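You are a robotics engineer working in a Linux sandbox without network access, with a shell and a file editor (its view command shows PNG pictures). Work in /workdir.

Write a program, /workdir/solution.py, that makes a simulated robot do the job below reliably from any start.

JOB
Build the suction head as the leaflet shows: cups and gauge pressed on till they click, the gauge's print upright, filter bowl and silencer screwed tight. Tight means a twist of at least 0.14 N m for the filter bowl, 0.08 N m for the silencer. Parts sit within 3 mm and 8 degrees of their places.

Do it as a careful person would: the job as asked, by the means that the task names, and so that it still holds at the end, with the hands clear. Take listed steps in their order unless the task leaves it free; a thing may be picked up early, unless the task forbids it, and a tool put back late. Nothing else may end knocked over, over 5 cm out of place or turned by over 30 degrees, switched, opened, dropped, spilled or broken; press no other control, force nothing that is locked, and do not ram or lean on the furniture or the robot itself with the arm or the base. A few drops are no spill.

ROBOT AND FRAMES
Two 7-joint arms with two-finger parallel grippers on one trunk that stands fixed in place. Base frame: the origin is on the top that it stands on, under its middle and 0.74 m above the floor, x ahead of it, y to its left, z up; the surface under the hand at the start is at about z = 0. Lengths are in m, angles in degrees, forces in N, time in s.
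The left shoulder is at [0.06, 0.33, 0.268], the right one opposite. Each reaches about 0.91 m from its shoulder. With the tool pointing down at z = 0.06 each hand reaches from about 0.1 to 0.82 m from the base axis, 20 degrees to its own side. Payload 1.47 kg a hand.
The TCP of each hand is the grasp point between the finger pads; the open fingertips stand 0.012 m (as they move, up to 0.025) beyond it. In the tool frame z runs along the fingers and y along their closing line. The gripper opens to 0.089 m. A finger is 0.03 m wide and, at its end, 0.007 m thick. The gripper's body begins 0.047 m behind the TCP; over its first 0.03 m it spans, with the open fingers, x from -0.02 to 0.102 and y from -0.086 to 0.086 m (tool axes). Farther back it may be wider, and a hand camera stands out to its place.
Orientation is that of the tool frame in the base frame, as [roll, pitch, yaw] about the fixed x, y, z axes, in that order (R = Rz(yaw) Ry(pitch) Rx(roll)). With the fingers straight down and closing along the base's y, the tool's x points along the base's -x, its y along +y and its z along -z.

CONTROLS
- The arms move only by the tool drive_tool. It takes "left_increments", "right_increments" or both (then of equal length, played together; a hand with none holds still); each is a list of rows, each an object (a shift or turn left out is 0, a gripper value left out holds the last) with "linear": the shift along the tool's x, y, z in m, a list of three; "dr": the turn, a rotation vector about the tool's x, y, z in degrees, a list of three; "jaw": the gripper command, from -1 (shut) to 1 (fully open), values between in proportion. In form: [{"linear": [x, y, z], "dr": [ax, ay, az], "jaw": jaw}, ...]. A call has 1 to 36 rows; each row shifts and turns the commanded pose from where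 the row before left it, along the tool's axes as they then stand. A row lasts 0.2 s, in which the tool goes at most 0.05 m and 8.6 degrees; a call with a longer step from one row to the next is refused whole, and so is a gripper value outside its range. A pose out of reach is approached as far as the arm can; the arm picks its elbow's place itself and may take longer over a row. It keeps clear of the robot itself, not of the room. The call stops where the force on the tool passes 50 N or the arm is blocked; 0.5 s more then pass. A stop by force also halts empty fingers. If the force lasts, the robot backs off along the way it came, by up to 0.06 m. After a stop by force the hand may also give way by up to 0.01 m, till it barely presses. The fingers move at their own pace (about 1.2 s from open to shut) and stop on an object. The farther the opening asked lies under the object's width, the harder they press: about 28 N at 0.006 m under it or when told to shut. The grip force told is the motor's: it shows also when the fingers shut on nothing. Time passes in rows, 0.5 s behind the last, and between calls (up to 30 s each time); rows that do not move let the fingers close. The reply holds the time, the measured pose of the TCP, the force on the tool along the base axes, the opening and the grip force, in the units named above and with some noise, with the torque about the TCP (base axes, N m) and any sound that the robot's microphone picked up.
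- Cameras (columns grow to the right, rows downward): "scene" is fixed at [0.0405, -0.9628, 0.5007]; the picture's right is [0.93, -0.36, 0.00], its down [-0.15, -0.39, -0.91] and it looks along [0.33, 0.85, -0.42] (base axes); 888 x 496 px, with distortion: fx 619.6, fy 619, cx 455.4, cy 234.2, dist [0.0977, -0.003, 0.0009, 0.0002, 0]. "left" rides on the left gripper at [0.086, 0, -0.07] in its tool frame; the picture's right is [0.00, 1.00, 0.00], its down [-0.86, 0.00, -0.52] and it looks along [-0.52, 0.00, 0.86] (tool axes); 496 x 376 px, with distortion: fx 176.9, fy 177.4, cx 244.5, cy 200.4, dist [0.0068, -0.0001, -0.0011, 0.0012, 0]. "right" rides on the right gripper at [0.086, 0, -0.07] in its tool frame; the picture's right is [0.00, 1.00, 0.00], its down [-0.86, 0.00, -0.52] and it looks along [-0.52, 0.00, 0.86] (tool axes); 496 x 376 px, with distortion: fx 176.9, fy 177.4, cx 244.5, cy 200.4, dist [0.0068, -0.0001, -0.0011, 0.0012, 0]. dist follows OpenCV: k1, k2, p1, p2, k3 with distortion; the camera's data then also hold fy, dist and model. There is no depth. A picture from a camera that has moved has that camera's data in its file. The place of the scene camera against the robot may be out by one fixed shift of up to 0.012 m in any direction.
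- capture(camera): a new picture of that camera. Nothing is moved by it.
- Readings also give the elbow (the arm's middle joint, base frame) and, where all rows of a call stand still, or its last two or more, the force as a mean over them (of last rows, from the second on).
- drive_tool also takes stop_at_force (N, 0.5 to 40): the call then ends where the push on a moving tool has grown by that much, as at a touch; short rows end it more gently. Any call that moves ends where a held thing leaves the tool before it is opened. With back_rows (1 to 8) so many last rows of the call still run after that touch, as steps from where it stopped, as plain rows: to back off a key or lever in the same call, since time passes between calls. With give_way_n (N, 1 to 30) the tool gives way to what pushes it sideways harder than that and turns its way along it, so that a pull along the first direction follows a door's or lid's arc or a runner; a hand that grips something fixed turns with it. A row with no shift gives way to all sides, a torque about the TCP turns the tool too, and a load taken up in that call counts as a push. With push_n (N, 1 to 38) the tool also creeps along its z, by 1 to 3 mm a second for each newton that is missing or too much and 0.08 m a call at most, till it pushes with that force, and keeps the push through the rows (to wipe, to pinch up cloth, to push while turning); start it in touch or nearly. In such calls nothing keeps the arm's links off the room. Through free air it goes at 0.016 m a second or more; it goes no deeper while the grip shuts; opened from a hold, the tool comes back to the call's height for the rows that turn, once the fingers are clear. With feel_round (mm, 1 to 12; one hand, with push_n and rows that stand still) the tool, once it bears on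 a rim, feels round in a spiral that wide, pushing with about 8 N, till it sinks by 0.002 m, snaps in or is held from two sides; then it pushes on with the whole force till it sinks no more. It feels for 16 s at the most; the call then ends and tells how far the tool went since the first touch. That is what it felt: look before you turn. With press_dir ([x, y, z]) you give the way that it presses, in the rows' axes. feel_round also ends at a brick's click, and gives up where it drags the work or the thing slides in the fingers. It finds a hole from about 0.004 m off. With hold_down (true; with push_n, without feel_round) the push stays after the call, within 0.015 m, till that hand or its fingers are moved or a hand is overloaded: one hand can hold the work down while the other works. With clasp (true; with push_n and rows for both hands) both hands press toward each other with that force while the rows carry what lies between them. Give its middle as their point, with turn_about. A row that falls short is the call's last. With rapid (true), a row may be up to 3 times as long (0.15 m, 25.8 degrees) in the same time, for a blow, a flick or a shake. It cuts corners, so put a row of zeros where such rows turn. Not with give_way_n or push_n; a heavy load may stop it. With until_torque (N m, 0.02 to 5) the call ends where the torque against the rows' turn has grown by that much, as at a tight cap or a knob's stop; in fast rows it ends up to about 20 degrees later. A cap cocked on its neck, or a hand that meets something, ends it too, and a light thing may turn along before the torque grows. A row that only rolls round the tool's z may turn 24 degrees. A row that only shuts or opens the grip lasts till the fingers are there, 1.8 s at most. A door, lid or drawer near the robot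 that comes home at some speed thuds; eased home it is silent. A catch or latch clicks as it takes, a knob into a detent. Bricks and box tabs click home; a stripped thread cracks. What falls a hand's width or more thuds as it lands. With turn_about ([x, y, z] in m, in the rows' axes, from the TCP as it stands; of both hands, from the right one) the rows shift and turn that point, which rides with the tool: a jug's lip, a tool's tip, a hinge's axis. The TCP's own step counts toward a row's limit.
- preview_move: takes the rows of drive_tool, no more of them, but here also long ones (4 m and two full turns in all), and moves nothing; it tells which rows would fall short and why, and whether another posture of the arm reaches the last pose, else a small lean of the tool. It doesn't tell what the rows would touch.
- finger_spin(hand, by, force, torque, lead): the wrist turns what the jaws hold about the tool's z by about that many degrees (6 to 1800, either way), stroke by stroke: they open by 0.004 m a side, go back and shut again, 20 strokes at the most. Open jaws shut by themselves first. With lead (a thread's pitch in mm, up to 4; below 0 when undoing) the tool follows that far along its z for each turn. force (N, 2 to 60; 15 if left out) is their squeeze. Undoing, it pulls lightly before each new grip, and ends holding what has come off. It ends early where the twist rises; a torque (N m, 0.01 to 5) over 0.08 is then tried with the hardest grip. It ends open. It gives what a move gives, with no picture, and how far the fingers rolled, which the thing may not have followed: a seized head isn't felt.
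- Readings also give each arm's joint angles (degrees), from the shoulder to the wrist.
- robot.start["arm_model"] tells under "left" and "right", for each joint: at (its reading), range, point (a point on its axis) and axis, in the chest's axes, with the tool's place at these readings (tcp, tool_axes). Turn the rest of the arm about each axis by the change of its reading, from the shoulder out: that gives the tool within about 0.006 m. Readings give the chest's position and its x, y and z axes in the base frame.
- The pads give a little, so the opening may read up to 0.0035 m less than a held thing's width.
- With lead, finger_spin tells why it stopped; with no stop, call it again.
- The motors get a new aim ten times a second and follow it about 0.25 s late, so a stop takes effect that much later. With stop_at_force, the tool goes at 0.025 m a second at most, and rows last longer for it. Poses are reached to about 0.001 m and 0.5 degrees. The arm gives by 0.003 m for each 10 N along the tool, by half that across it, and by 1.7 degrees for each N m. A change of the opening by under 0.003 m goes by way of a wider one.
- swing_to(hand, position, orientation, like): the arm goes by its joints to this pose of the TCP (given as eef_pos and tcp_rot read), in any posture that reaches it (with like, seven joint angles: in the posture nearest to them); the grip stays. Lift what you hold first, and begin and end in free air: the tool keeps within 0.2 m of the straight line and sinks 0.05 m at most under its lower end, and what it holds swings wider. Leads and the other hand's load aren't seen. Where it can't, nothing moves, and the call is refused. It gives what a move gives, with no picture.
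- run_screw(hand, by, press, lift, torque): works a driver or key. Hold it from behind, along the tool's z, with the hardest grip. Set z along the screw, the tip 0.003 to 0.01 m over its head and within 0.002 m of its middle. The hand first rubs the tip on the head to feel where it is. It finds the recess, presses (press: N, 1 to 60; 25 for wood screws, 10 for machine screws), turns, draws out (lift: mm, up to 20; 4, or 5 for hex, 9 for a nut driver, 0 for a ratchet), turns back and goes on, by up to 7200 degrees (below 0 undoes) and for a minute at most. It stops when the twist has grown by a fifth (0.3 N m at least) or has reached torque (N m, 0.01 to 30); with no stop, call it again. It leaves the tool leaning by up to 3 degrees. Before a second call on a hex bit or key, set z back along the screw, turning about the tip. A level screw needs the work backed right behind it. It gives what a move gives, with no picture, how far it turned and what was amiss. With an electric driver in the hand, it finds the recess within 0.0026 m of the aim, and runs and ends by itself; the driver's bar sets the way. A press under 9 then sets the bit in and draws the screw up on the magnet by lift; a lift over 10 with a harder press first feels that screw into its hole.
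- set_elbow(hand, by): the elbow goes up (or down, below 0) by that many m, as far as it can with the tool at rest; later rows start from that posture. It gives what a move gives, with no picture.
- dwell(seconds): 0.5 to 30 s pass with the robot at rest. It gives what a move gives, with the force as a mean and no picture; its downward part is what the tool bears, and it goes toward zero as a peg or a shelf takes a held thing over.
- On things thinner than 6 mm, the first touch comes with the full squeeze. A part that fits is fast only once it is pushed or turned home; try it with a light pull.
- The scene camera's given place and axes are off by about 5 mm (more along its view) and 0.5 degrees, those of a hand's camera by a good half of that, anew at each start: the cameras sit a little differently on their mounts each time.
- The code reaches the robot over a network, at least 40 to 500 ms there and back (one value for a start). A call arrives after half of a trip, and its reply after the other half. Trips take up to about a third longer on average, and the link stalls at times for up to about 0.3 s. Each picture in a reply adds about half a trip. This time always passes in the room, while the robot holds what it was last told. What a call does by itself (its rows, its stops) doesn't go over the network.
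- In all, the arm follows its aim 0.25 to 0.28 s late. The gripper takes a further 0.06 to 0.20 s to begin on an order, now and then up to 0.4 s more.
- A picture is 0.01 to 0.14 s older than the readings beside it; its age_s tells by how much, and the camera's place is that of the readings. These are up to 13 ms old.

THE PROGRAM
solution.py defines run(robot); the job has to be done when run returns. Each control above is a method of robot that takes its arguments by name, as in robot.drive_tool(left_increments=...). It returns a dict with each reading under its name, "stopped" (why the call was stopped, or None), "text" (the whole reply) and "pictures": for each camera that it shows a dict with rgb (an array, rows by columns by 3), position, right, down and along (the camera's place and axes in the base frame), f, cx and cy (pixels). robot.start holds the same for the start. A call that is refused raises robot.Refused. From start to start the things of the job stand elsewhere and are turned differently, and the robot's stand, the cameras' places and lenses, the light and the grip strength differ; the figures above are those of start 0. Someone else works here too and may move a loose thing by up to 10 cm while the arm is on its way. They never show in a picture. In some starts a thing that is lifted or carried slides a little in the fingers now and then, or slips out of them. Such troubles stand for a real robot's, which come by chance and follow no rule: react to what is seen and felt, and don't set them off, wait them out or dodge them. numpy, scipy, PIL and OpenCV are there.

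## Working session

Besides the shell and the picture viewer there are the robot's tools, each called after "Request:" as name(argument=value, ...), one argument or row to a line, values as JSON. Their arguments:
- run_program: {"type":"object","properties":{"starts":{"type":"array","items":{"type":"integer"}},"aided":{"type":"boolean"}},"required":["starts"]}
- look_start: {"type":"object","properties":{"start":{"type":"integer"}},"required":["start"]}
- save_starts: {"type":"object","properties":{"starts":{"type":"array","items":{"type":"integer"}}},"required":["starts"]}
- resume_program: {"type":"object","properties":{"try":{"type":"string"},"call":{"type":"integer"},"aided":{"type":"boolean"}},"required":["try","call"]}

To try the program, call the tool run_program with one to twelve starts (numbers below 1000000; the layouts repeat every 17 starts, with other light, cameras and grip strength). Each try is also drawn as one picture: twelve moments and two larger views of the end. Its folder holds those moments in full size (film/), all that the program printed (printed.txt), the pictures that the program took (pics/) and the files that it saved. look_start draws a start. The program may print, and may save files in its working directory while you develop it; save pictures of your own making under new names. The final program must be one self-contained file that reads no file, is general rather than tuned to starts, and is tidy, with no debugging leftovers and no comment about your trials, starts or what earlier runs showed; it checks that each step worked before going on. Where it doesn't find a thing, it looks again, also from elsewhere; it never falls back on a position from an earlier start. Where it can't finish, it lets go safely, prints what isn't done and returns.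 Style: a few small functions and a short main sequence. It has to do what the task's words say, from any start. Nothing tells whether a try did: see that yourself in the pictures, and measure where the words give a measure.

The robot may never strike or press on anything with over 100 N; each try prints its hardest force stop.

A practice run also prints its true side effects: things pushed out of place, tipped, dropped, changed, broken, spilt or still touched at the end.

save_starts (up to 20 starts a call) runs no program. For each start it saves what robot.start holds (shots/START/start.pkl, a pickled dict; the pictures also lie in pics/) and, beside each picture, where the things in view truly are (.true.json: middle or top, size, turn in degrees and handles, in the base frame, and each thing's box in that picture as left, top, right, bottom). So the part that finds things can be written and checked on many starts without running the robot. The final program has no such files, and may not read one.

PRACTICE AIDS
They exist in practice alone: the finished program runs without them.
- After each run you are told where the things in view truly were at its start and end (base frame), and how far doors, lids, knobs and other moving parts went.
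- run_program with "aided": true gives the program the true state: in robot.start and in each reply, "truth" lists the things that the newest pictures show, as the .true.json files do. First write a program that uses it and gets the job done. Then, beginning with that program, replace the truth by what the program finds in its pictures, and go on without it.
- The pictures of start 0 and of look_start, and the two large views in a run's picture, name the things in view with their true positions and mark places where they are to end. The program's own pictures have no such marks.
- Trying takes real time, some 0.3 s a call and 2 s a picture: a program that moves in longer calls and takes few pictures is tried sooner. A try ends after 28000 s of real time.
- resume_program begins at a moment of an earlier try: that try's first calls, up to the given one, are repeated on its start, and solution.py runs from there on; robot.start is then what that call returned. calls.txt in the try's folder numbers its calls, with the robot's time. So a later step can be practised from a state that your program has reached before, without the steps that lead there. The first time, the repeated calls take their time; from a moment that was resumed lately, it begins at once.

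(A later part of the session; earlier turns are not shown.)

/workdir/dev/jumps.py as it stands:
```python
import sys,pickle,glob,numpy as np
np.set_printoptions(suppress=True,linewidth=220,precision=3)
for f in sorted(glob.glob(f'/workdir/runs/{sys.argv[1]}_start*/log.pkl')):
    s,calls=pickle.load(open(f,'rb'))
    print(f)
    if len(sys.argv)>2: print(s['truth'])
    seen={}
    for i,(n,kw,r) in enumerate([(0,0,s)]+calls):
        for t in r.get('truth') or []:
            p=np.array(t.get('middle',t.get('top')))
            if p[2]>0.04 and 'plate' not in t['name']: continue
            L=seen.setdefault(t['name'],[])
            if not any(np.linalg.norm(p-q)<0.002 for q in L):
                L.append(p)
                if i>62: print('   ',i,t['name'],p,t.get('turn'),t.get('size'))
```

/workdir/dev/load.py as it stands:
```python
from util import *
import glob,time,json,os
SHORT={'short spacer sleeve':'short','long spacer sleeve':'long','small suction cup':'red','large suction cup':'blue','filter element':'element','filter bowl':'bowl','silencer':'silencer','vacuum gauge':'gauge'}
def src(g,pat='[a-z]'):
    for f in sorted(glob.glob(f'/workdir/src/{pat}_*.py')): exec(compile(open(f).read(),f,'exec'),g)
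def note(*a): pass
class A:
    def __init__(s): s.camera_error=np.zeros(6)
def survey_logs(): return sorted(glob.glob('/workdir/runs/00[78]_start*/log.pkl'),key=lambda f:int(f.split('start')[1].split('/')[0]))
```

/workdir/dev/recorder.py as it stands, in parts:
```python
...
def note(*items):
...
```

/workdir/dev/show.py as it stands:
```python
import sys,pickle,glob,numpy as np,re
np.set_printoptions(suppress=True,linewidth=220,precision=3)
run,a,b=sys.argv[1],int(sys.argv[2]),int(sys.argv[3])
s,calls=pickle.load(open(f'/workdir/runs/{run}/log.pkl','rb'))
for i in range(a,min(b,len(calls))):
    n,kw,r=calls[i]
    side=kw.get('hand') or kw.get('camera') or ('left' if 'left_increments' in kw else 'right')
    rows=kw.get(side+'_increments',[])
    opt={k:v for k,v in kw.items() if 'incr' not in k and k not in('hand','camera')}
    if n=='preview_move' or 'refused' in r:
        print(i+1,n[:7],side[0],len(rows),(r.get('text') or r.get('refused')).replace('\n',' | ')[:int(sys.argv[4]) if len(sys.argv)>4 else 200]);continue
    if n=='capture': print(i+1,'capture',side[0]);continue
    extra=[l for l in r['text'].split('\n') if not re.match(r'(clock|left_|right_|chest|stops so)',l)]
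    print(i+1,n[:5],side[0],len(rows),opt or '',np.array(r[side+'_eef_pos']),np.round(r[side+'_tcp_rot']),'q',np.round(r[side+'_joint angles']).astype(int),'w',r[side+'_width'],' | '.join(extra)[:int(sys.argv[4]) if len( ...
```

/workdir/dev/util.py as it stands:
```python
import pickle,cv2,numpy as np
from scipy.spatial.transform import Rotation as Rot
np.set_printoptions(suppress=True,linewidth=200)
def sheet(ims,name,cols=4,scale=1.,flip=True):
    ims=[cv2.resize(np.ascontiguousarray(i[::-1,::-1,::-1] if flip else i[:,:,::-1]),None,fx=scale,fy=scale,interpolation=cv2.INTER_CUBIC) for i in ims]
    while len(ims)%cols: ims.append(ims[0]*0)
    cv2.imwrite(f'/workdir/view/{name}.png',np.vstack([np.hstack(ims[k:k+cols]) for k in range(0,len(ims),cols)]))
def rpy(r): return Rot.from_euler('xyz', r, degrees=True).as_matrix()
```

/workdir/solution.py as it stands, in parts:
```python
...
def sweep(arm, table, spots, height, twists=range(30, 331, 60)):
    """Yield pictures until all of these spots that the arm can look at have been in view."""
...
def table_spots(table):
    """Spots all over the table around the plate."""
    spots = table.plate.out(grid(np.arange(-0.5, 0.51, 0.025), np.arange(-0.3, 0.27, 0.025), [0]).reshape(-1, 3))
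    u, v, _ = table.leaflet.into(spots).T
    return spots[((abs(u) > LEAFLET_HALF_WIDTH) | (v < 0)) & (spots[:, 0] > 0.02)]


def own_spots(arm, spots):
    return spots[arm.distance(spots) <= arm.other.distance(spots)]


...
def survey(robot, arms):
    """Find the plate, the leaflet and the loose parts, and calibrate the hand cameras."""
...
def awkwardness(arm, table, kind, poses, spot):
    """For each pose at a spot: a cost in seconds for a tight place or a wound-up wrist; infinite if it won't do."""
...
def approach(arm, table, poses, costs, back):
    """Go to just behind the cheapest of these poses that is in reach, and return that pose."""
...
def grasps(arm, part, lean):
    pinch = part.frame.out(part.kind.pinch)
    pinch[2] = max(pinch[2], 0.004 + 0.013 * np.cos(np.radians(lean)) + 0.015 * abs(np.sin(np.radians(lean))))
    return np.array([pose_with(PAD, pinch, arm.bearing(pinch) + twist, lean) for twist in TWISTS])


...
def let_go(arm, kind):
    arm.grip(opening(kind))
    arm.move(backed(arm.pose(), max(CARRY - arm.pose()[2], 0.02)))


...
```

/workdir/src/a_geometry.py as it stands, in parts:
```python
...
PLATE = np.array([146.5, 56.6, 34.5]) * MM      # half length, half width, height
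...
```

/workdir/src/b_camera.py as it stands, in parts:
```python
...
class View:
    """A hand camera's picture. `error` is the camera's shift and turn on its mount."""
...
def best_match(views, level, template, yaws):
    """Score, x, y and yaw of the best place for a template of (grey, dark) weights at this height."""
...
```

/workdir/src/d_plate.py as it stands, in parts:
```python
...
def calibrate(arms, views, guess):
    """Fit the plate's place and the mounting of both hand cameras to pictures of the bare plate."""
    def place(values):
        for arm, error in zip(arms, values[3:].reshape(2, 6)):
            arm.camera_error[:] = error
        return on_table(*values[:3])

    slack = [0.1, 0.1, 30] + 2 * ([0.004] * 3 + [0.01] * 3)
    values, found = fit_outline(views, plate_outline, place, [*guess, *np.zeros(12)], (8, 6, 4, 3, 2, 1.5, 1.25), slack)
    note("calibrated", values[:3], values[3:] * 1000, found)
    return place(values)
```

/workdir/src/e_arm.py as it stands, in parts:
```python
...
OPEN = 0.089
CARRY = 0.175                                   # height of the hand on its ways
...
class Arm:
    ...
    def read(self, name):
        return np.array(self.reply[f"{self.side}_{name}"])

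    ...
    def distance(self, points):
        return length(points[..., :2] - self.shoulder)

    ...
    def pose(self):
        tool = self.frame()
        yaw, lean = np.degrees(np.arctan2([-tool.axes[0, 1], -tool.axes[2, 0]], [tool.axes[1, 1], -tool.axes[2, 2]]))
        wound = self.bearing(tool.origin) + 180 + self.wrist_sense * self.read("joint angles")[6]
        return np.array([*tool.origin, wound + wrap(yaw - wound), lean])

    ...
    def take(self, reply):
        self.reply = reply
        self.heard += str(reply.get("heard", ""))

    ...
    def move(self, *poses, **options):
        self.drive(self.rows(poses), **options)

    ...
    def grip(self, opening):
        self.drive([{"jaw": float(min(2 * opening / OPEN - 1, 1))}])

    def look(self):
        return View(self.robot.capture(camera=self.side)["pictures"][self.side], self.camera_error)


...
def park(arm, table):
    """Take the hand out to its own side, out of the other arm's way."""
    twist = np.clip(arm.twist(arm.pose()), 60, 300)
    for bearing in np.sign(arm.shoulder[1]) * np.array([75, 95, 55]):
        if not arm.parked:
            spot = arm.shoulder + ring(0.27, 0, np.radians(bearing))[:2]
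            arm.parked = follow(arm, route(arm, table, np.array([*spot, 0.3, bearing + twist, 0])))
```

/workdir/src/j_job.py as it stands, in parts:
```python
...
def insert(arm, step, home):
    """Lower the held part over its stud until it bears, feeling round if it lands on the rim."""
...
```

```bash
cd /workdir; sed -i "s/np.array(t.get('middle',t.get('top')))/np.array(t['centre'])/; s/t.get('turn'),t.get('size')/t['yaw'],t['tilt']/" dev/jumps.py; python dev/jumps.py 009 2>&1 | cut -c1-200 | head -70; cat runs/009_start12/printed.txt | head; tail -5 runs/009_start12/calls.txt | cut -c1-200
```

```text
/workdir/runs/009_start0/log.pkl
    275 short spacer sleeve [0.195 0.278 0.012] 101.0 0
    302 long spacer sleeve [0.234 0.385 0.019] 69.0 0
    306 long spacer sleeve [0.301 0.176 0.019] 50.0 0
    390 small suction cup [ 0.349 -0.437  0.015] 73.0 0
    492 filter element [0.485 0.275 0.017] 144.0 0
    555 vacuum gauge [ 0.221 -0.068  0.015] -2.0 0
/workdir/runs/009_start12/log.pkl
    208 small suction cup [ 0.202 -0.026  0.015] -113.0 0
    219 small suction cup [ 0.476 -0.162  0.015] 14.0 1
    258 large suction cup [ 0.183 -0.019  0.016] 127.0 4
    343 filter element [0.536 0.101 0.011] 65.0 90
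    549 silencer [ 0.203 -0.088  0.023] -171.0 0
/workdir/runs/009_start13/log.pkl
    77 short spacer sleeve [ 0.175 -0.021  0.04 ] 17.0 0
    78 short spacer sleeve [ 0.176 -0.021  0.012] 17.0 0
    129 long spacer sleeve [ 0.164 -0.034  0.019] -161.0 0
/workdir/runs/009_start2/log.pkl
    279 filter element [0.103 0.031 0.017] 23.0 0
    297 filter bowl [ 0.457 -0.261  0.026] 160.0 0
    363 vacuum gauge [ 0.203 -0.092  0.015] -150.0 0
/workdir/runs/009_start4/log.pkl
    638 short spacer sleeve [0.119 0.252 0.01 ] -33.0 90
    730 long spacer sleeve [0.176 0.021 0.019] 163.0 0
    910 filter bowl [0.214 0.12  0.026] 73.0 0
/workdir/runs/009_start5/log.pkl
    339 filter element [ 0.256 -0.139  0.017] -77.0 0
    385 filter bowl [0.146 0.461 0.035] -134.0 46
    386 filter bowl [0.178 0.466 0.028] -50.0 109
    387 filter bowl [0.163 0.465 0.022] -83.0 90
    416 round die [ 0.045 -0.875  0.017] -81.0 0
    549 silencer [ 0.291 -0.166  0.023] 66.0 0
/workdir/runs/009_start6/log.pkl
    96 long spacer sleeve [0.414 0.025 0.019] 172.0 0
    233 large suction cup [0.278 0.156 0.015] -91.0 0
    260 large suction cup [ 0.185 -0.105  0.015] -14.0 1
    375 vacuum gauge [ 0.328 -0.382  0.015] 124.0 0
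/workdir/runs/009_start9/log.pkl
    123 long spacer sleeve [0.278 0.417 0.019] 161.0 0
583 937.1 s drive_tool
584 938.8 s drive_tool
585 940.1 s drive_tool
586 941.3 s drive_tool
587 941.4 s capture
```

```bash
cd /workdir; cat > dev/jumps.py <<'E'
import sys,pickle,glob,numpy as np
np.set_printoptions(suppress=True,linewidth=220,precision=3)
for f in sorted(glob.glob(f'/workdir/runs/{sys.argv[1]}_start*/log.pkl')):
    s,calls=pickle.load(open(f,'rb'))
    print(f)
    seen={}
    for i,(n,kw,r) in enumerate([(0,0,s)]+calls):
        for t in r.get('truth') or []:
            p=np.array(t['centre'])
            if p[2]>0.04 and 'plate' not in t['name']: continue
            L=seen.setdefault(t['name'],[])
            d=[np.linalg.norm(p-q) for q in L]
            if not d or min(d)>0.003:
                if i>62 and d: print('   ',i,t['name'],p,t['yaw'],t['tilt'],'nearest before',L[np.argmin(d)])
                L.append(p)
E
python dev/jumps.py 009 2>&1 | cut -c1-200 | grep -A6 "start6\|start9"; sed -n '/^9[0-9] \|^10[0-5] /p' runs/009_start6/notes.txt | cut -c1-150;  sed -n '/^12[0-9] /p' runs/009_start9/notes.txt | cut -c1-150; grep -h close runs/009_start*/notes.txt | python -c "
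import sys,re,numpy as np
for l in sys.stdin:
    s=eval(l.split('shift')[1]); 
    if np.hypot(*s[:2])>1.5: print(l.strip())"
```

```text
/workdir/runs/009_start6/log.pkl
    233 large suction cup [0.278 0.156 0.015] -91.0 0 nearest before [ 0.185 -0.107  0.015]
/workdir/runs/009_start9/log.pkl
92 169s close long sleeve [414.67, 25.6, 0.0] score 0.781 shift [-0.32, -0.468, 0.0]
96 176s grasp [0.415, 0.026, 0.04, 105.087, 0.0] off [-0.07, -1.3, -0.2] width 21.9 25.8
99 179s hold [-0.348, 0.892, 0.287, 0.133] 0.694 [-0.093, 0.913, 0.004, -0.0] 0.705
99 179s home right [0.306, 0.052, 0.074, 132.395, 0.0] twist 75.21
103 183s aligned [-0.7, -0.15, 49.9]
104 187s lowered [-0.802, 0.051, -0.6]  [-0.7, -1.1, 0.7] stopped in row 4 (right hand): the force on the tool changed by as much as was asked; the co
120 177s close long sleeve [275.34, 416.94, 0.0] score 0.79 shift [0.122, -0.085, 0.0]
123 182s grasp [0.275, 0.417, 0.04, 262.016, 0.0] off [2.56, 0.46, 1.1] width 21.6 23.8
126 184s hold [-1.87, -0.84, -0.08, 0.09] 0.744 [-1.9, -0.83, -0.0, 0.0] 0.753
126 184s home left [0.336, 0.254, 0.076, 254.176, 0.0] twist 269.5
127 185s aligned [0.49, -0.01, 49.9]
128 187s lowered [0.89, -0.81, 36.4]  [-1.1, 0.0, 1.1] stopped in row 2 (left hand): the force on the tool changed by as much as was asked; the comman
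129 192s felt [-0.608, -0.606, -0.799]  [-0.2, 0.2, 0.7] stopped in row 5 (left hand): it sank and bears again, or is held from two sides; the command
386 512s close filter element [533.5, 99.39, 0.0] score 0.147 shift [0.28, -3.01, 0.0]
518 703s close filter bowl [255.99, 333.1, 0.0] score 0.574 shift [2.42, 1.09, 0.0]
1231 713s close long sleeve [118.68, -579.4, 0.0] score 0.016 shift [1.89, 1.31, 0.0]
294 491s close filter bowl [457.53, -260.82, 0.0] score 0.568 shift [1.58, -1.01, 0.0]
396 563s close filter bowl [283.0, -138.95, 0.0] score 0.001 shift [-2.74, 0.18, 0.0]
332 541s close filter bowl [116.11, 117.44, 0.0] score 0.492 shift [1.72, -0.15, 0.0]
324 408s close filter bowl [605.33, 340.6, 0.0] score 0.436 shift [-1.4, -1.14, 0.0]
```

```bash
cd /workdir; cat > dev/jumps2.py <<'E'
import sys,pickle,glob,numpy as np
np.set_printoptions(suppress=True,linewidth=220,precision=3)
# things that share a name and yaw are taken as the same; report moves in the first calls
for f in sorted(glob.glob(f'/workdir/runs/00[789]_start*/log.pkl')):
    s,calls=pickle.load(open(f,'rb'))
    seen={}
    for i,(n,kw,r) in enumerate([(0,0,s)]+calls[:64]):
        for t in r.get('truth') or []:
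            p=np.array(t['centre'])
            L=seen.setdefault(t['name'],[])
            if not L or min(np.linalg.norm(p-q[0]) for q in L)>0.003: L.append((p,t['yaw'],i))
    want={'long spacer sleeve':4,'short spacer sleeve':2,'large suction cup':4,'small suction cup':2,'filter element':1,'filter bowl':1,'silencer':1,'vacuum gauge':1,'leaflet':1}
    for k,v in seen.items():
        if k in want and len(v)>want[k]: print(f.split('/')[3],k,v)
print(seen.keys())
E
python dev/jumps2.py | cut -c1-330
```

```text
009_start4 short spacer sleeve [(array([0.163, 0.186, 0.012]), -50.0, 0), (array([0.058, 0.123, 0.012]), -109.0, 0), (array([ 0.366, -0.007,  0.09 ]), -165.0, 61), (array([ 0.368, -0.007,  0.082]), -165.0, 63), (array([ 0.368, -0.007,  0.046]), -165.0, 64)]
009_start6 short spacer sleeve [(array([0.325, 0.164, 0.012]), 79.0, 0), (array([ 0.124, -0.102,  0.012]), 10.0, 0), (array([ 0.307, -0.016,  0.089]), -29.0, 64)]
dict_keys(['long spacer sleeve', 'short spacer sleeve', 'filter element', 'large suction cup', 'small suction cup', 'filter bowl', 'silencer', 'vacuum gauge', 'leaflet'])
```

```bash
cd /workdir; cat > dev/holds.py <<'E'
import sys,pickle,glob,re
sys.path.insert(0,'/workdir/dev')
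from util import *
# true place of the held part in the tool frame over each carry
for f in sorted(glob.glob(f'/workdir/runs/{sys.argv[1]}_start*/log.pkl')):
    s,calls=pickle.load(open(f,'rb'))
    print(f)
    cur=None
    for i,(n,kw,r) in enumerate(calls):
        if n!='drive_tool' or 'truth' not in r: continue
        side='left' if 'left_increments' in kw else 'right'
        rows=kw[side+'_increments']
        if 'jaw' in rows[0]:
            if cur and len(cur[2])>1:
                P=np.array([c[1] for c in cur[2]]); d=P-P[0]
                k=np.abs(d).max(1).argmax()
                if np.abs(d[:,:3]).max()>2.2 or np.abs(d[:,3]).max()>3: print('  ',cur[0],cur[1],[(c[0],*np.round(c[1]-P[0],1).tolist()) for c in cur[2][1:]])
            cur=None
            if rows[0]['jaw']==-1:
                tcp=np.array(r[side+'_eef_pos']); t=min(r['truth'],key=lambda t:np.linalg.norm(np.array(t['centre'])-tcp))
                cur=(i+1,t['name'],[])
        if cur:
            tcp=np.array(r[side+'_eef_pos']);R=rpy(r[side+'_tcp_rot'])
            c=[t for t in r['truth'] if t['name']==cur[1]]
            if c:
                t=min(c,key=lambda t:np.linalg.norm(np.array(t['centre'])-tcp))
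                cur[2].append((i+1,np.append((np.array(t['centre'])-tcp)@R*1000,t['tilt'])))
E
python dev/holds.py 009 | cut -c1-330
```

```text
/workdir/runs/009_start0/log.pkl
   450 large suction cup [(452, 0.8, 0.7, -1.3, 3.0), (454, 1.0, 1.2, -1.0, 3.0), (455, 1.0, 0.1, -0.9, 4.0), (456, 1.6, 0.4, -0.9, 4.0), (457, 1.7, 1.2, -3.6, 5.0), (458, 2.3, 0.2, -3.0, 5.0)]
/workdir/runs/009_start12/log.pkl
   160 long spacer sleeve [(162, -0.0, -0.7, -2.4, 1.0), (164, -0.0, -0.2, -2.3, 0.0), (165, -0.1, -0.8, -2.9, 0.0), (166, 0.3, -0.6, -2.8, 0.0), (167, -0.1, -0.6, -2.1, 0.0), (168, 0.5, -0.1, -2.7, 0.0), (169, 0.6, -0.1, -2.8, 1.0)]
   253 large suction cup [(254, 0.2, 0.6, -0.8, 0.0), (256, -0.2, 0.1, 0.3, 0.0), (257, 0.1, 0.0, 0.1, 0.0), (258, -0.7, -0.4, -1.6, 4.0)]
   341 filter element [(343, -114.7, -183.6, 137.3, 90.0), (345, -150.8, -239.3, 72.8, 90.0)]
/workdir/runs/009_start13/log.pkl
/workdir/runs/009_start2/log.pkl
   66 short spacer sleeve [(68, 0.0, -0.4, -0.1, 0.0), (70, 0.1, -0.6, 0.6, 0.0), (71, -0.5, -0.6, 0.9, 0.0), (72, 0.9, -0.1, -4.8, 0.0)]
   297 filter bowl [(299, 0.5, 0.1, -0.6, 0.0), (301, -0.1, -0.8, -0.4, 0.0), (302, 0.2, -0.8, -0.4, 1.0), (303, -0.3, 0.2, -0.8, 3.0), (304, -1.0, -0.5, 0.0, 4.0)]
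/workdir/runs/009_start4/log.pkl
/workdir/runs/009_start5/log.pkl
   384 filter bowl [(385, 44.3, 17.9, 40.1, 46.0), (387, 60.5, 31.1, 46.2, 90.0), (389, 128.0, -602.4, -42.6, 90.0), (390, 113.0, -602.0, -68.6, 90.0)]
/workdir/runs/009_start6/log.pkl
/workdir/runs/009_start9/log.pkl
   123 long spacer sleeve [(125, -2.2, -0.6, -0.2, 0.0), (127, -1.1, -0.4, 0.4, 0.0), (128, -1.2, 0.2, -0.1, 2.0), (129, -1.6, -0.3, -0.3, 1.0)]
```

```bash
cd /workdir; sed -n '/^4[456][0-9] /p' runs/009_start0/notes.txt | cut -c1-260; python dev/show.py 009_start0 448 460 500 | cut -c1-600;  sed -n '/^1[56][0-9] /p' runs/009_start12/notes.txt | cut -c1-160; python dev/show.py 009_start12 157 163 100
```

```text
441 432s seen -1.65 score 0.534 
441 432s STEP large cup [12.0, 35.0, 72.0]
446 447s close large cup [274.22, -70.91, 0.0] score 0.676 shift [0.538, 0.501, 0.0]
450 453s grasp [0.274, -0.071, 0.03, 350.432, 0.0] off [0.182, 0.71, 0.1] width 37.3 27.4
453 456s hold [1.23, 1.02, -1.79, -3.96] 0.45 [-0.542, -0.074, -0.004, 0.001] 0.449
453 456s home right [0.405, -0.081, 0.102, 320.735, 0.0] twist 284.94
455 459s aligned [0.34, -0.29, 13.11]
456 460s lowered [0.64, 0.11, 8.11]  [-0.7, 0.8, 1.6] stopped in row 3 (right hand): the force on the tool changed by as much as was asked; the commanded pose now lies on the row's line, as far along as the tool got
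457 468s felt [0.04, -3.59, -2.59]  [-0.5, 0.3, 1.4] stopped in row 5 (right hand): it sank and bears again, or is held from two sides; the commanded pose is now the measured one
458 470s pushed [1.14, -3.19, -2.99]  [-2.5, -2.8, 12.5]
461 472s seen 0.402 score 0.588 
461 472s STEP large cup [12.0, -35.0, 72.0]
465 479s close large cup [495.67, -157.31, 0.0] score 0.645 shift [0.024, -0.03, 0.0]
449 drive r 1 {'stop_at_force': 8} [ 0.275 -0.07   0.03 ] [180.   0. 170.] q [  80    0  -30  156    0   23 -120] w 0.0491 right joints allow a turn about the tool's z of: [290.0, -50.0]
450 drive r 1  [ 0.274 -0.07   0.03 ] [180.   0. 170.] q [  80    0  -30  156    0   23 -120] w 0.0373 right joints allow a turn about the tool's z of: [290.0, -50.0]
451 preview r 10 every row is in reach
452 drive r 13  [ 0.407 -0.082  0.121] [-180.    0.  141.] q [  70    1  -35  135    1   44 -106] w 0.0373 right joints allow a turn about the tool's z of: [280.0, -70.0]
453 capture r
454 drive r 1  [ 0.404 -0.081  0.115] [-180.    0.  141.] q [  70    2  -34  136    1   43 -106] w 0.0373 right joints allow a turn about the tool's z of: [280.0, -70.0]
455 drive r 1  [ 0.405 -0.082  0.115] [180.  -0. 140.] q [  70    1  -35  136    2   42 -106] w 0.0373 right joints allow a turn about the tool's z of: [280.0, -70.0]
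456 drive r 4 {'stop_at_force': 5} [ 0.405 -0.081  0.11 ] [180.  -0. 140.] q [  70    2  -34  136    2   42 -106] w 0.0373 right joints allow a turn about the tool's z of: [280.0, -70.0] | stopped in row 3 (right hand): the force on the tool changed by as much as was asked; the commanded pose now lies on the row's line, as far along as the tool got
457 drive r 5 {'push_n': 8, 'feel_round': 4} [ 0.405 -0.085  0.1  ] [179.   0. 140.] q [  69    3  -34  138    3   39 -107] w 0.0373 right joints allow a turn about the tool's z of: [280.0, -60.0] | the right tool went since the first touch: [-0.0008, -0.0038, -0.0102] | stopped in row 5 (right hand): it sank and bears again, or is held from two sides; the commanded pose is now the measured one
458 drive r 5 {'push_n': 13} [ 0.406 -0.085  0.099] [179.   0. 140.] q [  69    3  -34  138    3   39 -107] w 0.0373 right joints allow a turn about the tool's z of: [320.0, -60.0]
459 drive r 1  [ 0.406 -0.085  0.099] [179.   0. 140.] q [  69    3  -33  138    3   39 -107] w 0.0499 right joints allow a turn about the tool's z of: [280.0, -60.0]
460 drive r 2  [ 0.405 -0.087  0.169] [180.   0. 140.] q [  68   -6  -32  133   -4   52 -102] w 0.0499 right joints allow a turn about the tool's z of: [280.0, -70.0]
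150 212s lowered [-0.257, -0.414, -0.603]  [-1.7, -0.7, -0.1] stopped in row 4 (left hand): the force on the tool changed by as much as was asked; the commanded
153 215s seen 0.55 score 0.347 
153 215s STEP long sleeve [12.0, -35.0, 34.5]
157 219s close long sleeve [289.54, -79.41, 0.0] score 0.499 shift [-0.732, 0.1, 0.0]
160 223s grasp [0.29, -0.079, 0.04, 179.35, 0.0] off [1.26, 1.81, -0.8] width 20.5 27.8
163 226s hold [0.55, -0.1, -2.03, -0.92] 0.622 [-1.56, -0.15, -0.01, 0.0] 0.614
163 226s home left [0.337, -0.082, 0.074, 183.703, 0.0] twist 239.74
167 229s aligned [-0.44, 0.48, 49.4]
168 231s lowered [-0.04, 0.88, 34.8]  [-0.3, 0.2, 1.0] stopped in row 2 (left hand): the force on the tool changed by as much as was asked; the commanded pose n
169 238s felt [-2.14, 0.18, -3.3]  [0.2, 0.3, 0.2] stopped in row 5 (left hand): it sank and bears again, or is held from two sides; the commanded pose is now t
158 drive l 1  [ 0.289 -0.08   0.075] [-180.    0.   -0.] q [ 36  15  25 128 -10  39  67] w 0.0338 left joints allow a turn about the tool's z of: [280.0, -110.0]
159 drive l 1 {'stop_at_force': 8} [ 0.291 -0.078  0.038] [-180.    0.   -1.] q [ 37  20  23 129 -14  34  70] w 0.0338 left joints allow a turn about the tool's z of: [280.0, -150.0]
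160 drive l 1  [ 0.291 -0.078  0.039] [-180.    0.   -1.] q [ 37  20  23 129 -14  34  70] w 0.0205 left joints allow a turn about the tool's z of: [280.0, -150.0]
161 preview l 7 every row is in reach
162 drive l 8  [ 0.334 -0.084  0.132] [180.  -0.   4.] q [ 33  13  25 119  -7  49  66] w 0.0205 left joints allow a turn about the tool's z of: [270.0, -110.0]
163 capture l
```

```bash
cd /workdir; grep -h "lowered\|STEP" runs/009_start*/notes.txt | python -c "
import sys,re,numpy as np,collections
D=collections.defaultdict(list)
for l in sys.stdin:
    if 'STEP' in l: k=l.split('STEP ')[1].split(' [')[0]; continue
    v=eval(re.search(r'lowered (\[.*?\])',l).group(1)); D[k].append(str(round(v[2],1))+('s' if 'snap' in l else ''))
for k,v in D.items(): print(k,' '.join(v))
"; grep -h "felt" runs/009_start*/notes.txt | sed 's/stopped in row . (.* hand)://' | awk '{$1="";$2="";print}' | cut -c1-120
```

```text
short sleeve -0.5 -0.8 -0.5 -0.8 -0.7 22.4 22.1 -0.7 -0.7 -0.4 23.0 22.8 3.5 -0.3
long sleeve -0.4 35.7 -0.4 -0.5 36.1 -0.6 34.8 -0.7 15.8 35.4 -0.6 10.2 -0.3 36.2 -0.3 -0.8 -0.7 -0.4 35.7 -0.6 37.0 -0.4 -0.6 -0.7 -0.8 -0.3 -0.9 36.4 -0.3 -0.8
small cup 7.7 8.6 -0.3s 6.9 7.2 -0.1s 7.0 0.0s 0.0s -0.1s 6.5 -0.2s -0.3s 7.0 6.9 0.1s
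large cup 7.6 8.1 8.1 8.0 7.3 7.4 0.0s 6.6 6.7 7.3 7.7 -0.3s -0.2s 0.1s 7.3 7.8 -0.1s 0.0s -0.1s -0.1s 6.6 7.9 0.1s 7.3 8.1 0.1s 6.7 7.8 0.0s 6.4 -0.1s 0.1s
filter element -0.3 7.4 -0.8 -0.4 -0.5 -0.5 -0.5
filter bowl 4.3 4.4 3.5 7.2 4.4 4.4 4.3
silencer 7.9 4.1 4.2 4.3 7.0 4.2 4.4 4.2
gauge 8.4 -0.4s 8.7 8.7 9.1 -0.4s 0.3 -0.7s
  felt [-0.31, 1.0, -1.21] [-0.7, -0.9, 0.4] it sank and bears again, or is held from two sides; the commanded pose is n
  felt [-1.37, 0.3, -1.3] snap [0.3, 0.7, 1.4] it sank and bears again, or is held from two sides; the commanded pose is
  felt [-1.14, -0.16, -0.09] snap [0.3, 0.4, 1.6] it sank and bears again, or is held from two sides; the commanded pose
  felt [-1.14, 0.66, -0.3] snap [0.9, 1.6, 0.5] it sank and bears again, or is held from two sides; the commanded pose i
  felt [-1.38, 0.23, -0.09] snap [0.7, 0.1, 0.5] it sank and bears again, or is held from two sides; the commanded pose 
  felt [0.04, -3.59, -2.59] [-0.5, 0.3, 1.4] it sank and bears again, or is held from two sides; the commanded pose is n
  felt [-0.87, -0.834, -0.589] snap [-1.8, -1.1, 1.5] it sank and bears again, or is held from two sides; the commanded 
  felt [-0.738, -0.513, -0.498] snap [-0.3, 0.2, -0.1] it sank and bears again, or is held from two sides; the commanded
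  felt [-0.826, 0.604, -0.51] [0.6, -0.4, -0.5] it sank and bears again, or is held from two sides; the commanded pose i
  felt [-2.14, 0.18, -3.3] [0.2, 0.3, 0.2] it sank and bears again, or is held from two sides; the commanded pose is now
  felt [0.5, 1.02, -0.29] snap [0.0, 1.3, 0.5] it sank and bears again, or is held from two sides; the commanded pose is
  felt [-0.222, 0.079, 0.104] snap [-0.7, 0.9, 0.7] it sank and bears again, or is held from two sides; the commanded po
  felt [0.168, -0.041, 0.006] snap [0.2, -0.7, -0.1] it sank and bears again, or is held from two sides; the commanded p
  felt [-0.476, 0.377, -0.089] snap [-3.1, 0.1, 1.5] it sank and bears again, or is held from two sides; the commanded p
  felt [-0.61, -2.01, -0.79] [0.8, 0.6, -0.2] it sank and bears again, or is held from two sides; the commanded pose is 
  felt [-0.42, -1.62, -0.87] [0.2, 0.6, 0.1] it sank and bears again, or is held from two sides; the commanded pose is n
  felt [-0.371, -0.758, -0.303] snap [1.2, -1.4, 0.2] it sank and bears again, or is held from two sides; the commanded 
  felt [-0.37, -1.31, -0.5] snap [1.0, -1.1, 0.0] it sank and bears again, or is held from two sides; the commanded pose
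  felt [0.17, -1.04, -0.4] snap [-0.9, 0.0, 1.2] it sank and bears again, or is held from two sides; the commanded pose 
  felt [-0.52, -1.04, -0.1] snap [0.5, 1.0, 0.4] it sank and bears again, or is held from two sides; the commanded pose 
  felt [-0.071, -0.403, -0.393] [-0.2, -0.3, 0.0] it sank and bears again, or is held from two sides; the commanded pose
  felt [0.47, -1.71, -0.4] snap [0.4, -1.5, 0.7] it sank and bears again, or is held from two sides; the commanded pose 
  felt [-0.51, 0.72, -5.3] [0.7, -0.9, 1.0] the force on the tool passed its limit at 50 N (the readings are from after 
  felt [-0.337, -0.731, -0.69] [0.5, 0.9, -0.2] it sank and bears again, or is held from two sides; the commanded pose i
  felt [-0.07, -1.49, -0.81] [-0.6, 0.5, 0.4] it sank and bears again, or is held from two sides; the commanded pose is 
  felt [-1.36, -1.55, -0.71] [0.2, 0.1, 0.6] it sank and bears again, or is held from two sides; the commanded pose is n
  felt [0.033, 0.651, -0.293] snap [-0.6, 0.0, 0.8] it sank and bears again, or is held from two sides; the commanded po
  felt [-0.104, 0.371, -0.084] snap [0.3, 0.5, 0.4] it sank and bears again, or is held from two sides; the commanded po
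  felt [-0.077, 0.354, -0.193] snap [-1.2, -0.3, 0.0] it sank and bears again, or is held from two sides; the commanded 
  felt [0.685, 0.25, -0.604] snap [-3.1, -1.8, 1.1] it sank and bears again, or is held from two sides; the commanded po
  felt [0.203, -0.075, -0.298] snap [-0.9, 0.7, 1.2] it sank and bears again, or is held from two sides; the commanded p
  felt [-0.245, -0.07, -0.801] [6.0, -1.0, 4.9] None
  felt [-0.88, -0.937, -0.31] [0.5, -0.2, -0.9] it sank and bears again, or is held from two sides; the commanded pose i
  felt [-0.045, 0.401, 0.206] snap [0.3, 0.3, 0.5] it sank and bears again, or is held from two sides; the commanded pos
  felt [0.152, -0.169, 0.002] snap [0.3, 0.5, 0.5] it sank and bears again, or is held from two sides; the commanded pos
  felt [-0.053, 0.377, 0.009] snap [0.6, -0.4, -0.4] it sank and bears again, or is held from two sides; the commanded p
  felt [0.163, 0.179, -0.5] snap [0.2, -1.0, -0.6] it sank and bears again, or is held from two sides; the commanded pos
  felt [-1.32, 0.6, -0.39] [0.2, -0.5, 0.4] it sank and bears again, or is held from two sides; the commanded pose is no
  felt [0.34, -1.13, -0.3] [-0.7, 1.1, -0.2] it sank and bears again, or is held from two sides; the commanded pose is n
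  felt [-0.225, -0.451, -0.097] snap [0.8, 0.0, 0.5] it sank and bears again, or is held from two sides; the commanded p
  felt [-0.61, -1.11, 0.11] snap [0.6, 1.2, 0.8] it sank and bears again, or is held from two sides; the commanded pose 
  felt [-0.01, -0.13, -1.0] snap [-0.3, 1.0, -0.7] it sank and bears again, or is held from two sides; the commanded pos
  felt [-0.786, -0.642, -0.999] snap [-1.4, 0.2, 1.3] it sank and bears again, or is held from two sides; the commanded 
  felt [0.18, 1.53, -1.31] [-0.4, -0.5, 2.0] it sank and bears again, or is held from two sides; the commanded pose is n
  felt [-0.608, -0.606, -0.799] [-0.2, 0.2, 0.7] it sank and bears again, or is held from two sides; the commanded pose 
  felt [-0.253, -0.198, -0.296] snap [-0.1, -0.1, 0.2] it sank and bears again, or is held from two sides; the commanded
  felt [-0.81, 1.02, -1.2] snap [-2.5, -1.6, 1.2] it sank and bears again, or is held from two sides; the commanded pose
```

```bash
cd /workdir; python dev/show.py 009_start2 69 73 900 | cut -c1-900; python - <<'E'
import pickle,numpy as np
s,calls=pickle.load(open('/workdir/runs/009_start0/log.pkl','rb'))
for i in (456,457,458,459,470,len(calls)-2):
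    r=calls[i][2]
    print(i,[ (t['centre'],t['tilt']) for t in r.get('truth',[]) if 'large' in t['name'] and abs(t['centre'][0]-.405)<.01 and t['centre'][2]>.05])
E
grep -c . runs/009_start0/calls.txt; ls runs/009_start0/film
```

```text
70 drive r 1  [ 0.405 -0.215  0.102] [ 180.   -0. -117.] q [-47 -19  67 148  25  43 116] w 0.022 right joints allow a turn about the tool's z of: [80.0, -300.0]
71 drive r 4 {'stop_at_force': 5} [ 0.405 -0.216  0.087] [ 180.   -0. -117.] q [-50 -15  70 148  23  39 118] w 0.022 right joints allow a turn about the tool's z of: [80.0, -300.0] | stopped in row 3 (right hand): the force on the tool changed by as much as was asked; the commanded pose now lies on the row's line, as far along as the tool got
72 drive r 5 {'push_n': 8, 'feel_round': 4} [ 0.404 -0.215  0.059] [-180.    0. -117.] q [-59  -6  79 151  13  31 126] w 0.0217 right joints allow a turn about the tool's z of: [80.0, -300.0] | the right tool went since the first touch: [-0.0011, 0.0005, -0.0048] | stopped in row 5 (right hand): the force on the tool passed its limit at 50 N (the readings are from after the stop); the commanded pose is now the measured one
73 drive r 1  [ 0.404 -0.215  0.059] [-180.    0. -117.] q [-59  -6  79 151  13  31 126] w 0.0335 right joints allow a turn about the tool's z of: [80.0, -300.0]
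456 [([0.405, -0.083, 0.088], 6), ([0.405, 0.052, 0.087], 0)]
457 [([0.405, -0.083, 0.087], 6), ([0.405, 0.052, 0.087], 0)]
458 [([0.405, -0.082, 0.088], 0), ([0.405, 0.052, 0.087], 0)]
459 [([0.405, -0.082, 0.088], 0), ([0.405, 0.052, 0.087], 0)]
470 [([0.405, -0.082, 0.088], 0), ([0.405, 0.052, 0.087], 0)]
574 [([0.405, -0.082, 0.088], 0), ([0.405, 0.052, 0.087], 0)]
576
00_0s.png
01_28s.png
02_60s.png
03_105s.png
04_133s.png
05_165s.png
06_205s.png
07_256s.png
08_324s.png
09_447s.png
10_555s.png
11_783s.png
```

```bash
cd /workdir; grep -h spun runs/009_start*/notes.txt | grep -o "fingers rolled: [0-9.]*\|spun \[[^]]*\]\|torque asked" | tr '\n' ' '; echo; cat > dev/drop.py <<'E'


def run(robot):
    rng = np.random.default_rng(int(abs(robot.start["left_eef_pos"][0]) * 1e4))
    arms = left, right = Arm(robot, "left"), Arm(robot, "right")
    left.other, right.other = right, left
    table = survey(robot, arms)
    note("SURVEYED")
    for arm in arms[::-1]:
        for part in [p for p in table.loose if 0.22 < arm.distance(p.middle) < 0.6 and arm.distance(p.middle) < arm.other.distance(p.middle)]:
            try:
                poses = grasps(arm, part, 0)
                grasp = approach(arm, table, poses, awkwardness(arm, table, part.kind, poses, part.middle), 0.075)
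                if grasp is None:
                    continue
                take(arm, table, part, grasp)
                up = arm.pose() + [0, 0, rng.uniform(0.04, 0.13), 0, rng.uniform(-25, 25)]
                arm.move(up)
                arm.grip(OPEN)
                arm.move(np.array([*up[:2], CARRY, up[3], 0]))
                arm.look()
                note("dropped", part.kind.name, up)
            except Trouble as t:
                note("TROUBLE", t)
                let_go(arm, part.kind)
    note("DROPPED ALL")
    for arm in arms:
        for height, twists in ((0.2, (60, 180, 300)), (0.15, (120, 240))):
            for view in sweep(arm, table, own_spots(arm, table_spots(table)), height, twists):
                pass
E
cat src/[a-z]_*.py dev/drop.py dev/recorder.py > solution.py; sed -i 's/for bearing in np.sign(arm.shoulder\[1\]) \* np.array(\[75, 95, 55\]):/for bearing in np.sign(arm.shoulder[1]) * np.array([75, 95, 55]):/; s/ring(0.27, 0, np.radians(bearing))/ring(0.38, 0, np.radians(bearing))/' solution.py src/e_arm.py; python -c "import solution"
```

```text
spun [0.545, 0.007, 0.995] fingers rolled: 894.0 torque asked spun [-1.32, -0.76, 1.39] fingers rolled: 1010.0 spun [-1.02, -1.06, 0.89] fingers rolled: 94.0 torque asked spun [-0.465, -0.498, -0.302] fingers rolled: 874.0 torque asked spun [0.931, 0.672, -0.006] fingers rolled: 1060.0 spun [0.931, 0.572, -0.306] fingers rolled: 2.0 torque asked spun [-0.2, 0.27, -1.5] fingers rolled: 894.0 torque asked spun [0.1, 0.44, -1.11] fingers rolled: 990.0 spun [-0.1, 0.14, -1.31] fingers rolled: 64.0 torque asked spun [-1.95, 0.98, 0.1] fingers rolled: 908.0 torque asked spun [-0.23, 0.88, 1.49] fingers rolled: 1040.0 spun [-0.53, 0.68, 1.09] fingers rolled: 21.0 torque asked spun [0.751, -0.874, 0.497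] fingers rolled: 894.0 torque asked spun [0.23, -1.23, 0.49] fingers rolled: 1040.0 spun [0.53, -0.825, 0.091] fingers rolled: 21.0 torque asked spun [0.38, -0.01, 1.09] fingers rolled: 1055.0 torque asked spun [-0.11, -1.9, -0.21] fingers rolled: 883.0 torque asked spun [0.48, -2.8, 1.09] fingers rolled: 1041.0 torque asked spun [-0.383, 0.622, 0.002] fingers rolled: 884.0 torque asked spun [-0.24, -0.23, 2.0] fingers rolled: 950.0 spun [0.06, -0.53, 2.1] fingers rolled: 126.0 torque asked 
```

Request:
run_program(
  starts=[1,3,7,10],
  aided=true,
)

```text
start 1: the program ran to its end; ended at 437 s after 313 calls; force stops 0; side effects: none; picture: runs/010_start1/film.png
truly, at the start (base frame, m): long spacer sleeve middle [0.321, 0.472, 0.019], turned -87.0 degrees; long spacer sleeve middle [0.522, 0.005, 0.019], turned 177.0 degrees; short spacer sleeve middle [0.165, 0.425, 0.012], turned 158.0 degrees; short spacer sleeve middle [0.197, -0.022, 0.012], turned 4.0 degrees; long spacer sleeve middle [0.406, 0.426, 0.019], turned 159.0 degrees; long spacer sleeve middle [0.223, 0.142, 0.019], turned 132.0 degrees; filter element middle [0.487, 0.083, 0.017], turned 135.0 degrees; large suction cup middle [0.518, -0.256, 0.015], turned -118.0 degrees; large suction cup middle [0.204, -0.091, 0.015], turned 89.0 degrees; large suction cup middle [0.477, -0.131, 0.015], turned 93.0 degrees; large suction cup middle [0.197, -0.44, 0.015], turned -178.0 degrees; small suction cup middle [0.406, -0.275, 0.015], turned 136.0 degrees; small suction cup middle [0.454, -0.4, 0.015], turned -19.0 degrees; filter bowl middle [0.331, 0.226, 0.026], turned -179.0 degrees; silencer middle [0.455, 0.007, 0.023], turned 14.0 degrees; vacuum gauge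 middle [0.383, -0.436, 0.015], turned -160.0 degrees
truly, at the end (base frame, m): long spacer sleeve middle [0.371, 0.383, 0.01], turned -145.0 degrees; long spacer sleeve middle [0.54, 0.001, 0.01], turned 120.0 degrees; short spacer sleeve middle [0.165, 0.425, 0.012], turned 158.0 degrees; short spacer sleeve middle [0.196, -0.021, 0.012], turned -5.0 degrees; long spacer sleeve middle [0.486, 0.494, 0.01], turned 131.0 degrees; long spacer sleeve middle [0.183, 0.139, 0.01], turned 92.0 degrees; filter element middle [0.459, 0.109, 0.011], turned 40.0 degrees; large suction cup middle [0.526, -0.274, 0.015], turned -141.0 degrees; large suction cup middle [0.097, -0.087, 0.015], turned 87.0 degrees; large suction cup middle [0.537, -0.083, 0.015], turned 99.0 degrees; large suction cup middle [0.197, -0.44, 0.015], turned -178.0 degrees; small suction cup middle [0.368, -0.312, 0.015], turned 143.0 degrees; small suction cup middle [0.398, -0.552, 0.015], turned -18.0 degrees; filter bowl middle [0.274, 0.226, 0.022], turned -86.0 degrees; silencer middle [0.498, 0.027, 0.011], turned -63.0 degrees; vacuum gauge middle [0.291, -0.395, 0.015], turned -90.0 degrees

start 3: the program ran to its end; ended at 484 s after 295 calls; force stops 0; side effects: none; picture: runs/010_start3/film.png
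truly, at the start (base frame, m): long spacer sleeve middle [0.278, 0.234, 0.019], turned -121.0 degrees; long spacer sleeve middle [0.326, 0.31, 0.019], turned 167.0 degrees; short spacer sleeve middle [0.179, 0.29, 0.012], turned -6.0 degrees; short spacer sleeve middle [0.22, 0.052, 0.012], turned -111.0 degrees; long spacer sleeve middle [0.507, 0.069, 0.019], turned 32.0 degrees; long spacer sleeve middle [0.41, 0.27, 0.019], turned 35.0 degrees; filter element middle [0.25, 0.378, 0.017], turned 177.0 degrees; large suction cup middle [0.199, -0.167, 0.015], turned -169.0 degrees; large suction cup middle [0.273, -0.171, 0.015], turned 79.0 degrees; large suction cup middle [0.221, -0.036, 0.015], turned -170.0 degrees; large suction cup middle [0.346, -0.273, 0.015], turned -126.0 degrees; small suction cup middle [0.43, -0.169, 0.015], turned 134.0 degrees; small suction cup middle [0.232, -0.261, 0.015], turned -150.0 degrees; filter bowl middle [0.261, 0.12, 0.026], turned 38.0 degrees; silencer middle [0.459, 0.01, 0.023], turned 28.0 degrees; vacuum gauge middle [0.473, -0.271, 0.015], turned 100.0 degrees
truly, at the end (base frame, m): long spacer sleeve middle [0.198, 0.362, 0.01], turned -147.0 degrees; long spacer sleeve middle [0.293, 0.359, 0.01], turned 96.0 degrees; short spacer sleeve middle [0.179, 0.29, 0.012], turned -6.0 degrees; short spacer sleeve middle [0.112, 0.165, 0.01], turned -141.0 degrees; long spacer sleeve middle [0.509, -0.053, 0.01], turned -4.0 degrees; long spacer sleeve middle [0.425, 0.308, 0.01], turned -43.0 degrees; filter element middle [0.25, 0.378, 0.017], turned 177.0 degrees; large suction cup middle [0.199, -0.167, 0.015], turned -169.0 degrees; large suction cup middle [0.262, -0.119, 0.015], turned -55.0 degrees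; large suction cup middle [0.164, -0.005, 0.015], turned -98.0 degrees; large suction cup middle [0.425, -0.325, 0.014], turned -93.0 degrees; small suction cup middle [0.491, -0.328, 0.013], turned -34.0 degrees; small suction cup middle [0.232, -0.261, 0.015], turned -150.0 degrees; filter bowl middle [0.119, 0.05, 0.022], turned 117.0 degrees; silencer middle [0.515, -0.006, 0.011], turned 72.0 degrees; vacuum gauge middle [0.523, -0.349, 0.015], turned -28.0 degrees

start 7: the program ran to its end; ended at 419 s after 321 calls; force stops 0; side effects: none; picture: runs/010_start7/film.png
truly, at the start (base frame, m): long spacer sleeve middle [0.442, -0.008, 0.019], turned 147.0 degrees; long spacer sleeve middle [0.292, -0.238, 0.019], turned 177.0 degrees; short spacer sleeve middle [0.442, -0.169, 0.012], turned -39.0 degrees; short spacer sleeve middle [0.589, 0.19, 0.012], turned 152.0 degrees; long spacer sleeve middle [0.442, 0.212, 0.019], turned -36.0 degrees; long spacer sleeve middle [0.334, 0.143, 0.019], turned -95.0 degrees; filter element middle [0.513, -0.155, 0.017], turned -15.0 degrees; large suction cup middle [0.182, -0.295, 0.015], turned -94.0 degrees; large suction cup middle [0.468, -0.528, 0.015], turned -157.0 degrees; large suction cup middle [0.337, -0.515, 0.015], turned 170.0 degrees; large suction cup middle [0.484, -0.357, 0.015], turned 15.0 degrees; small suction cup middle [0.185, -0.128, 0.015], turned -134.0 degrees; small suction cup middle [0.157, -0.587, 0.015], turned 140.0 degrees; filter bowl middle [0.138, 0.221, 0.026], turned 14.0 degrees; silencer middle [0.406, -0.489, 0.023], turned -20.0 degrees; vacuum gauge middle [0.38, -0.59, 0.015], turned 0.0 degrees
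truly, at the end (base frame, m): long spacer sleeve middle [0.449, 0.148, 0.01], turned 175.0 degrees; long spacer sleeve middle [0.161, -0.21, 0.01], turned 69.0 degrees; short spacer sleeve middle [0.442, -0.169, 0.012], turned -39.0 degrees; short spacer sleeve middle [0.548, 0.218, 0.01], turned -88.0 degrees; long spacer sleeve middle [0.473, 0.249, 0.01], turned -27.0 degrees; long spacer sleeve middle [0.279, 0.149, 0.01], turned -93.0 degrees; filter element middle [0.461, -0.082, 0.011], turned 157.0 degrees; large suction cup middle [0.182, -0.295, 0.015], turned -94.0 degrees; large suction cup middle [0.468, -0.528, 0.015], turned -157.0 degrees; large suction cup middle [0.284, -0.476, 0.015], turned -57.0 degrees; large suction cup middle [0.46, -0.43, 0.015], turned 44.0 degrees; small suction cup middle [0.272, -0.128, 0.013], turned -98.0 degrees; filter bowl middle [0.138, 0.221, 0.026], turned 14.0 degrees; silencer middle [0.463, -0.501, 0.011], turned -164.0 degrees; vacuum gauge middle [0.395, -0.617, 0.017], turned 65.0 degrees; leaflet middle [0.658, -0.146, 0.133], turned -87.0 degrees

start 10: the program ran to its end; ended at 463 s after 317 calls; force stops 0; side effects: none; picture: runs/010_start10/film.png
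truly, at the start (base frame, m): long spacer sleeve middle [0.252, 0.107, 0.019], turned -140.0 degrees; long spacer sleeve middle [0.26, -0.117, 0.019], turned 50.0 degrees; short spacer sleeve middle [0.235, 0.023, 0.012], turned 156.0 degrees; short spacer sleeve middle [0.113, 0.124, 0.012], turned 75.0 degrees; long spacer sleeve middle [0.333, 0.181, 0.019], turned -49.0 degrees; long spacer sleeve middle [0.307, 0.285, 0.019], turned -71.0 degrees; filter element middle [0.18, 0.164, 0.017], turned 176.0 degrees; large suction cup middle [0.176, -0.253, 0.015], turned -91.0 degrees; large suction cup middle [0.453, -0.113, 0.015], turned -19.0 degrees; large suction cup middle [0.451, -0.239, 0.015], turned -88.0 degrees; large suction cup middle [0.504, -0.18, 0.015], turned 91.0 degrees; small suction cup middle [0.508, -0.398, 0.015], turned 147.0 degrees; small suction cup middle [0.363, -0.264, 0.015], turned -2.0 degrees; filter bowl middle [0.396, 0.14, 0.026], turned -41.0 degrees; silencer middle [0.47, -0.549, 0.023], turned -133.0 degrees; vacuum gauge middle [0.288, -0.235, 0.015], turned -8.0 degrees
truly, at the end (base frame, m): long spacer sleeve middle [0.252, 0.108, 0.019], turned -141.0 degrees; long spacer sleeve middle [0.265, -0.012, 0.01], turned -173.0 degrees; short spacer sleeve middle [0.235, 0.023, 0.012], turned 156.0 degrees; short spacer sleeve middle [0.113, 0.124, 0.012], turned 75.0 degrees; long spacer sleeve middle [0.307, 0.2, 0.01], turned -52.0 degrees; long spacer sleeve middle [0.336, 0.26, 0.01], turned -146.0 degrees; filter element middle [0.18, 0.164, 0.017], turned 176.0 degrees; large suction cup middle [0.176, -0.253, 0.015], turned -91.0 degrees; large suction cup middle [0.542, -0.103, 0.015], turned -73.0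 degrees; large suction cup middle [0.411, -0.305, 0.015], turned 53.0 degrees; large suction cup middle [0.509, -0.199, 0.015], turned 92.0 degrees; small suction cup middle [0.534, -0.487, 0.013], turned -173.0 degrees; small suction cup middle [0.478, -0.271, 0.015], turned -5.0 degrees; filter bowl middle [0.398, 0.208, 0.026], turned -50.0 degrees; silencer middle [0.527, -0.546, 0.011], turned 145.0 degrees; vacuum gauge middle [0.255, -0.253, 0.017], turned -73.0 degrees
```

```bash
cd /workdir; cat > dev/prep2.py <<'E'
from load import *
src(globals(),'[a-h]')
out={}
for f in sorted(glob.glob('/workdir/runs/010_start*/log.pkl')):
    s,calls=pickle.load(open(f,'rb')); notes=open(f.replace('log.pkl','notes.txt')).read().split('\n')
    cal=[l for l in notes if 'calibrated' in l][0]
    plate,err=[np.array(eval(x)) for x in __import__('re').findall(r'\[.*?\]',cal)[:2]]
    n0=int([l for l in notes if 'DROPPED ALL' in l][0].split()[0])
    pics=[];truth={}
    for i,(n,kw,r) in enumerate(calls):
        if n=='capture' and i>=n0:
            pics.append((kw['camera'],r['pictures'][kw['camera']]))
            for t in r['truth']:
                if t['name'] in SHORT: truth[(t['name'],*np.round(t['centre'],2))]=t
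    arms=[A(),A()]
    views=[View(s['pictures'][c],np.zeros(6)) for c in('left','right')]
    sc,*g=best_match(views,PLATE[2],plate_template,range(0,360,3)); sc,*foot=best_match(views,0,leaflet_template,range(g[2]-12,g[2]+13,2))
    k=int(f.split('start')[1].split('/')[0])
    out[k]=dict(pics=pics,err=err.reshape(2,6)/1000,plate=plate,leaf=foot,truth=list(truth.values()))
    print(k,len(pics),[(SHORT[t['name']],t['tilt'],t['foot_top_z'][1]) for t in truth.values() if t['tilt']>2], [l for l in notes if 'TROUBLE' in l or 'STOPPED' in l])
pickle.dump(out,open('/workdir/dev/fallen.pkl','wb'))
E
cd dev; python prep2.py
```

```text
1 32 [('long', 90, 0.025), ('long', 90, 0.02), ('long', 90, 0.02), ('long', 90, 0.025), ('element', 90, 0.027), ('blue', 71, 0.044), ('red', 180, 0.03), ('red', 180, 0.03), ('bowl', 90, 0.049), ('silencer', 90, 0.023), ('gauge', 180, 0.03)] ["79 122s TROUBLE the fingers didn't get the part", "201 280s TROUBLE the part isn't where it was"]
10 37 [('long', 90, 0.025), ('long', 90, 0.02), ('long', 90, 0.02), ('blue', 71, 0.044), ('blue', 180, 0.03), ('red', 80, 0.035), ('silencer', 90, 0.023), ('gauge', 55, 0.042)] ["160 247s TROUBLE the fingers didn't get the part", '202 301s TROUBLE the fingers met something']
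3 33 [('long', 90, 0.025), ('long', 90, 0.02), ('short', 90, 0.02), ('long', 90, 0.025), ('long', 90, 0.02), ('blue', 180, 0.03), ('blue', 180, 0.03), ('blue', 72, 0.036), ('red', 80, 0.035), ('bowl', 90, 0.046), ('silencer', 90, 0.026), ('gauge', 180, 0.03)] ["76 133s TROUBLE the fingers didn't get the part"]
7 36 [('long', 90, 0.025), ('long', 90, 0.025), ('short', 90, 0.025), ('long', 90, 0.025), ('long', 90, 0.025), ('element', 90, 0.022), ('blue', 180, 0.03), ('blue', 71, 0.037), ('red', 80, 0.035), ('red', 80, 0.035), ('silencer', 90, 0.022), ('gauge', 55, 0.042)] ['112 147s TROUBLE the fingers met something']
```

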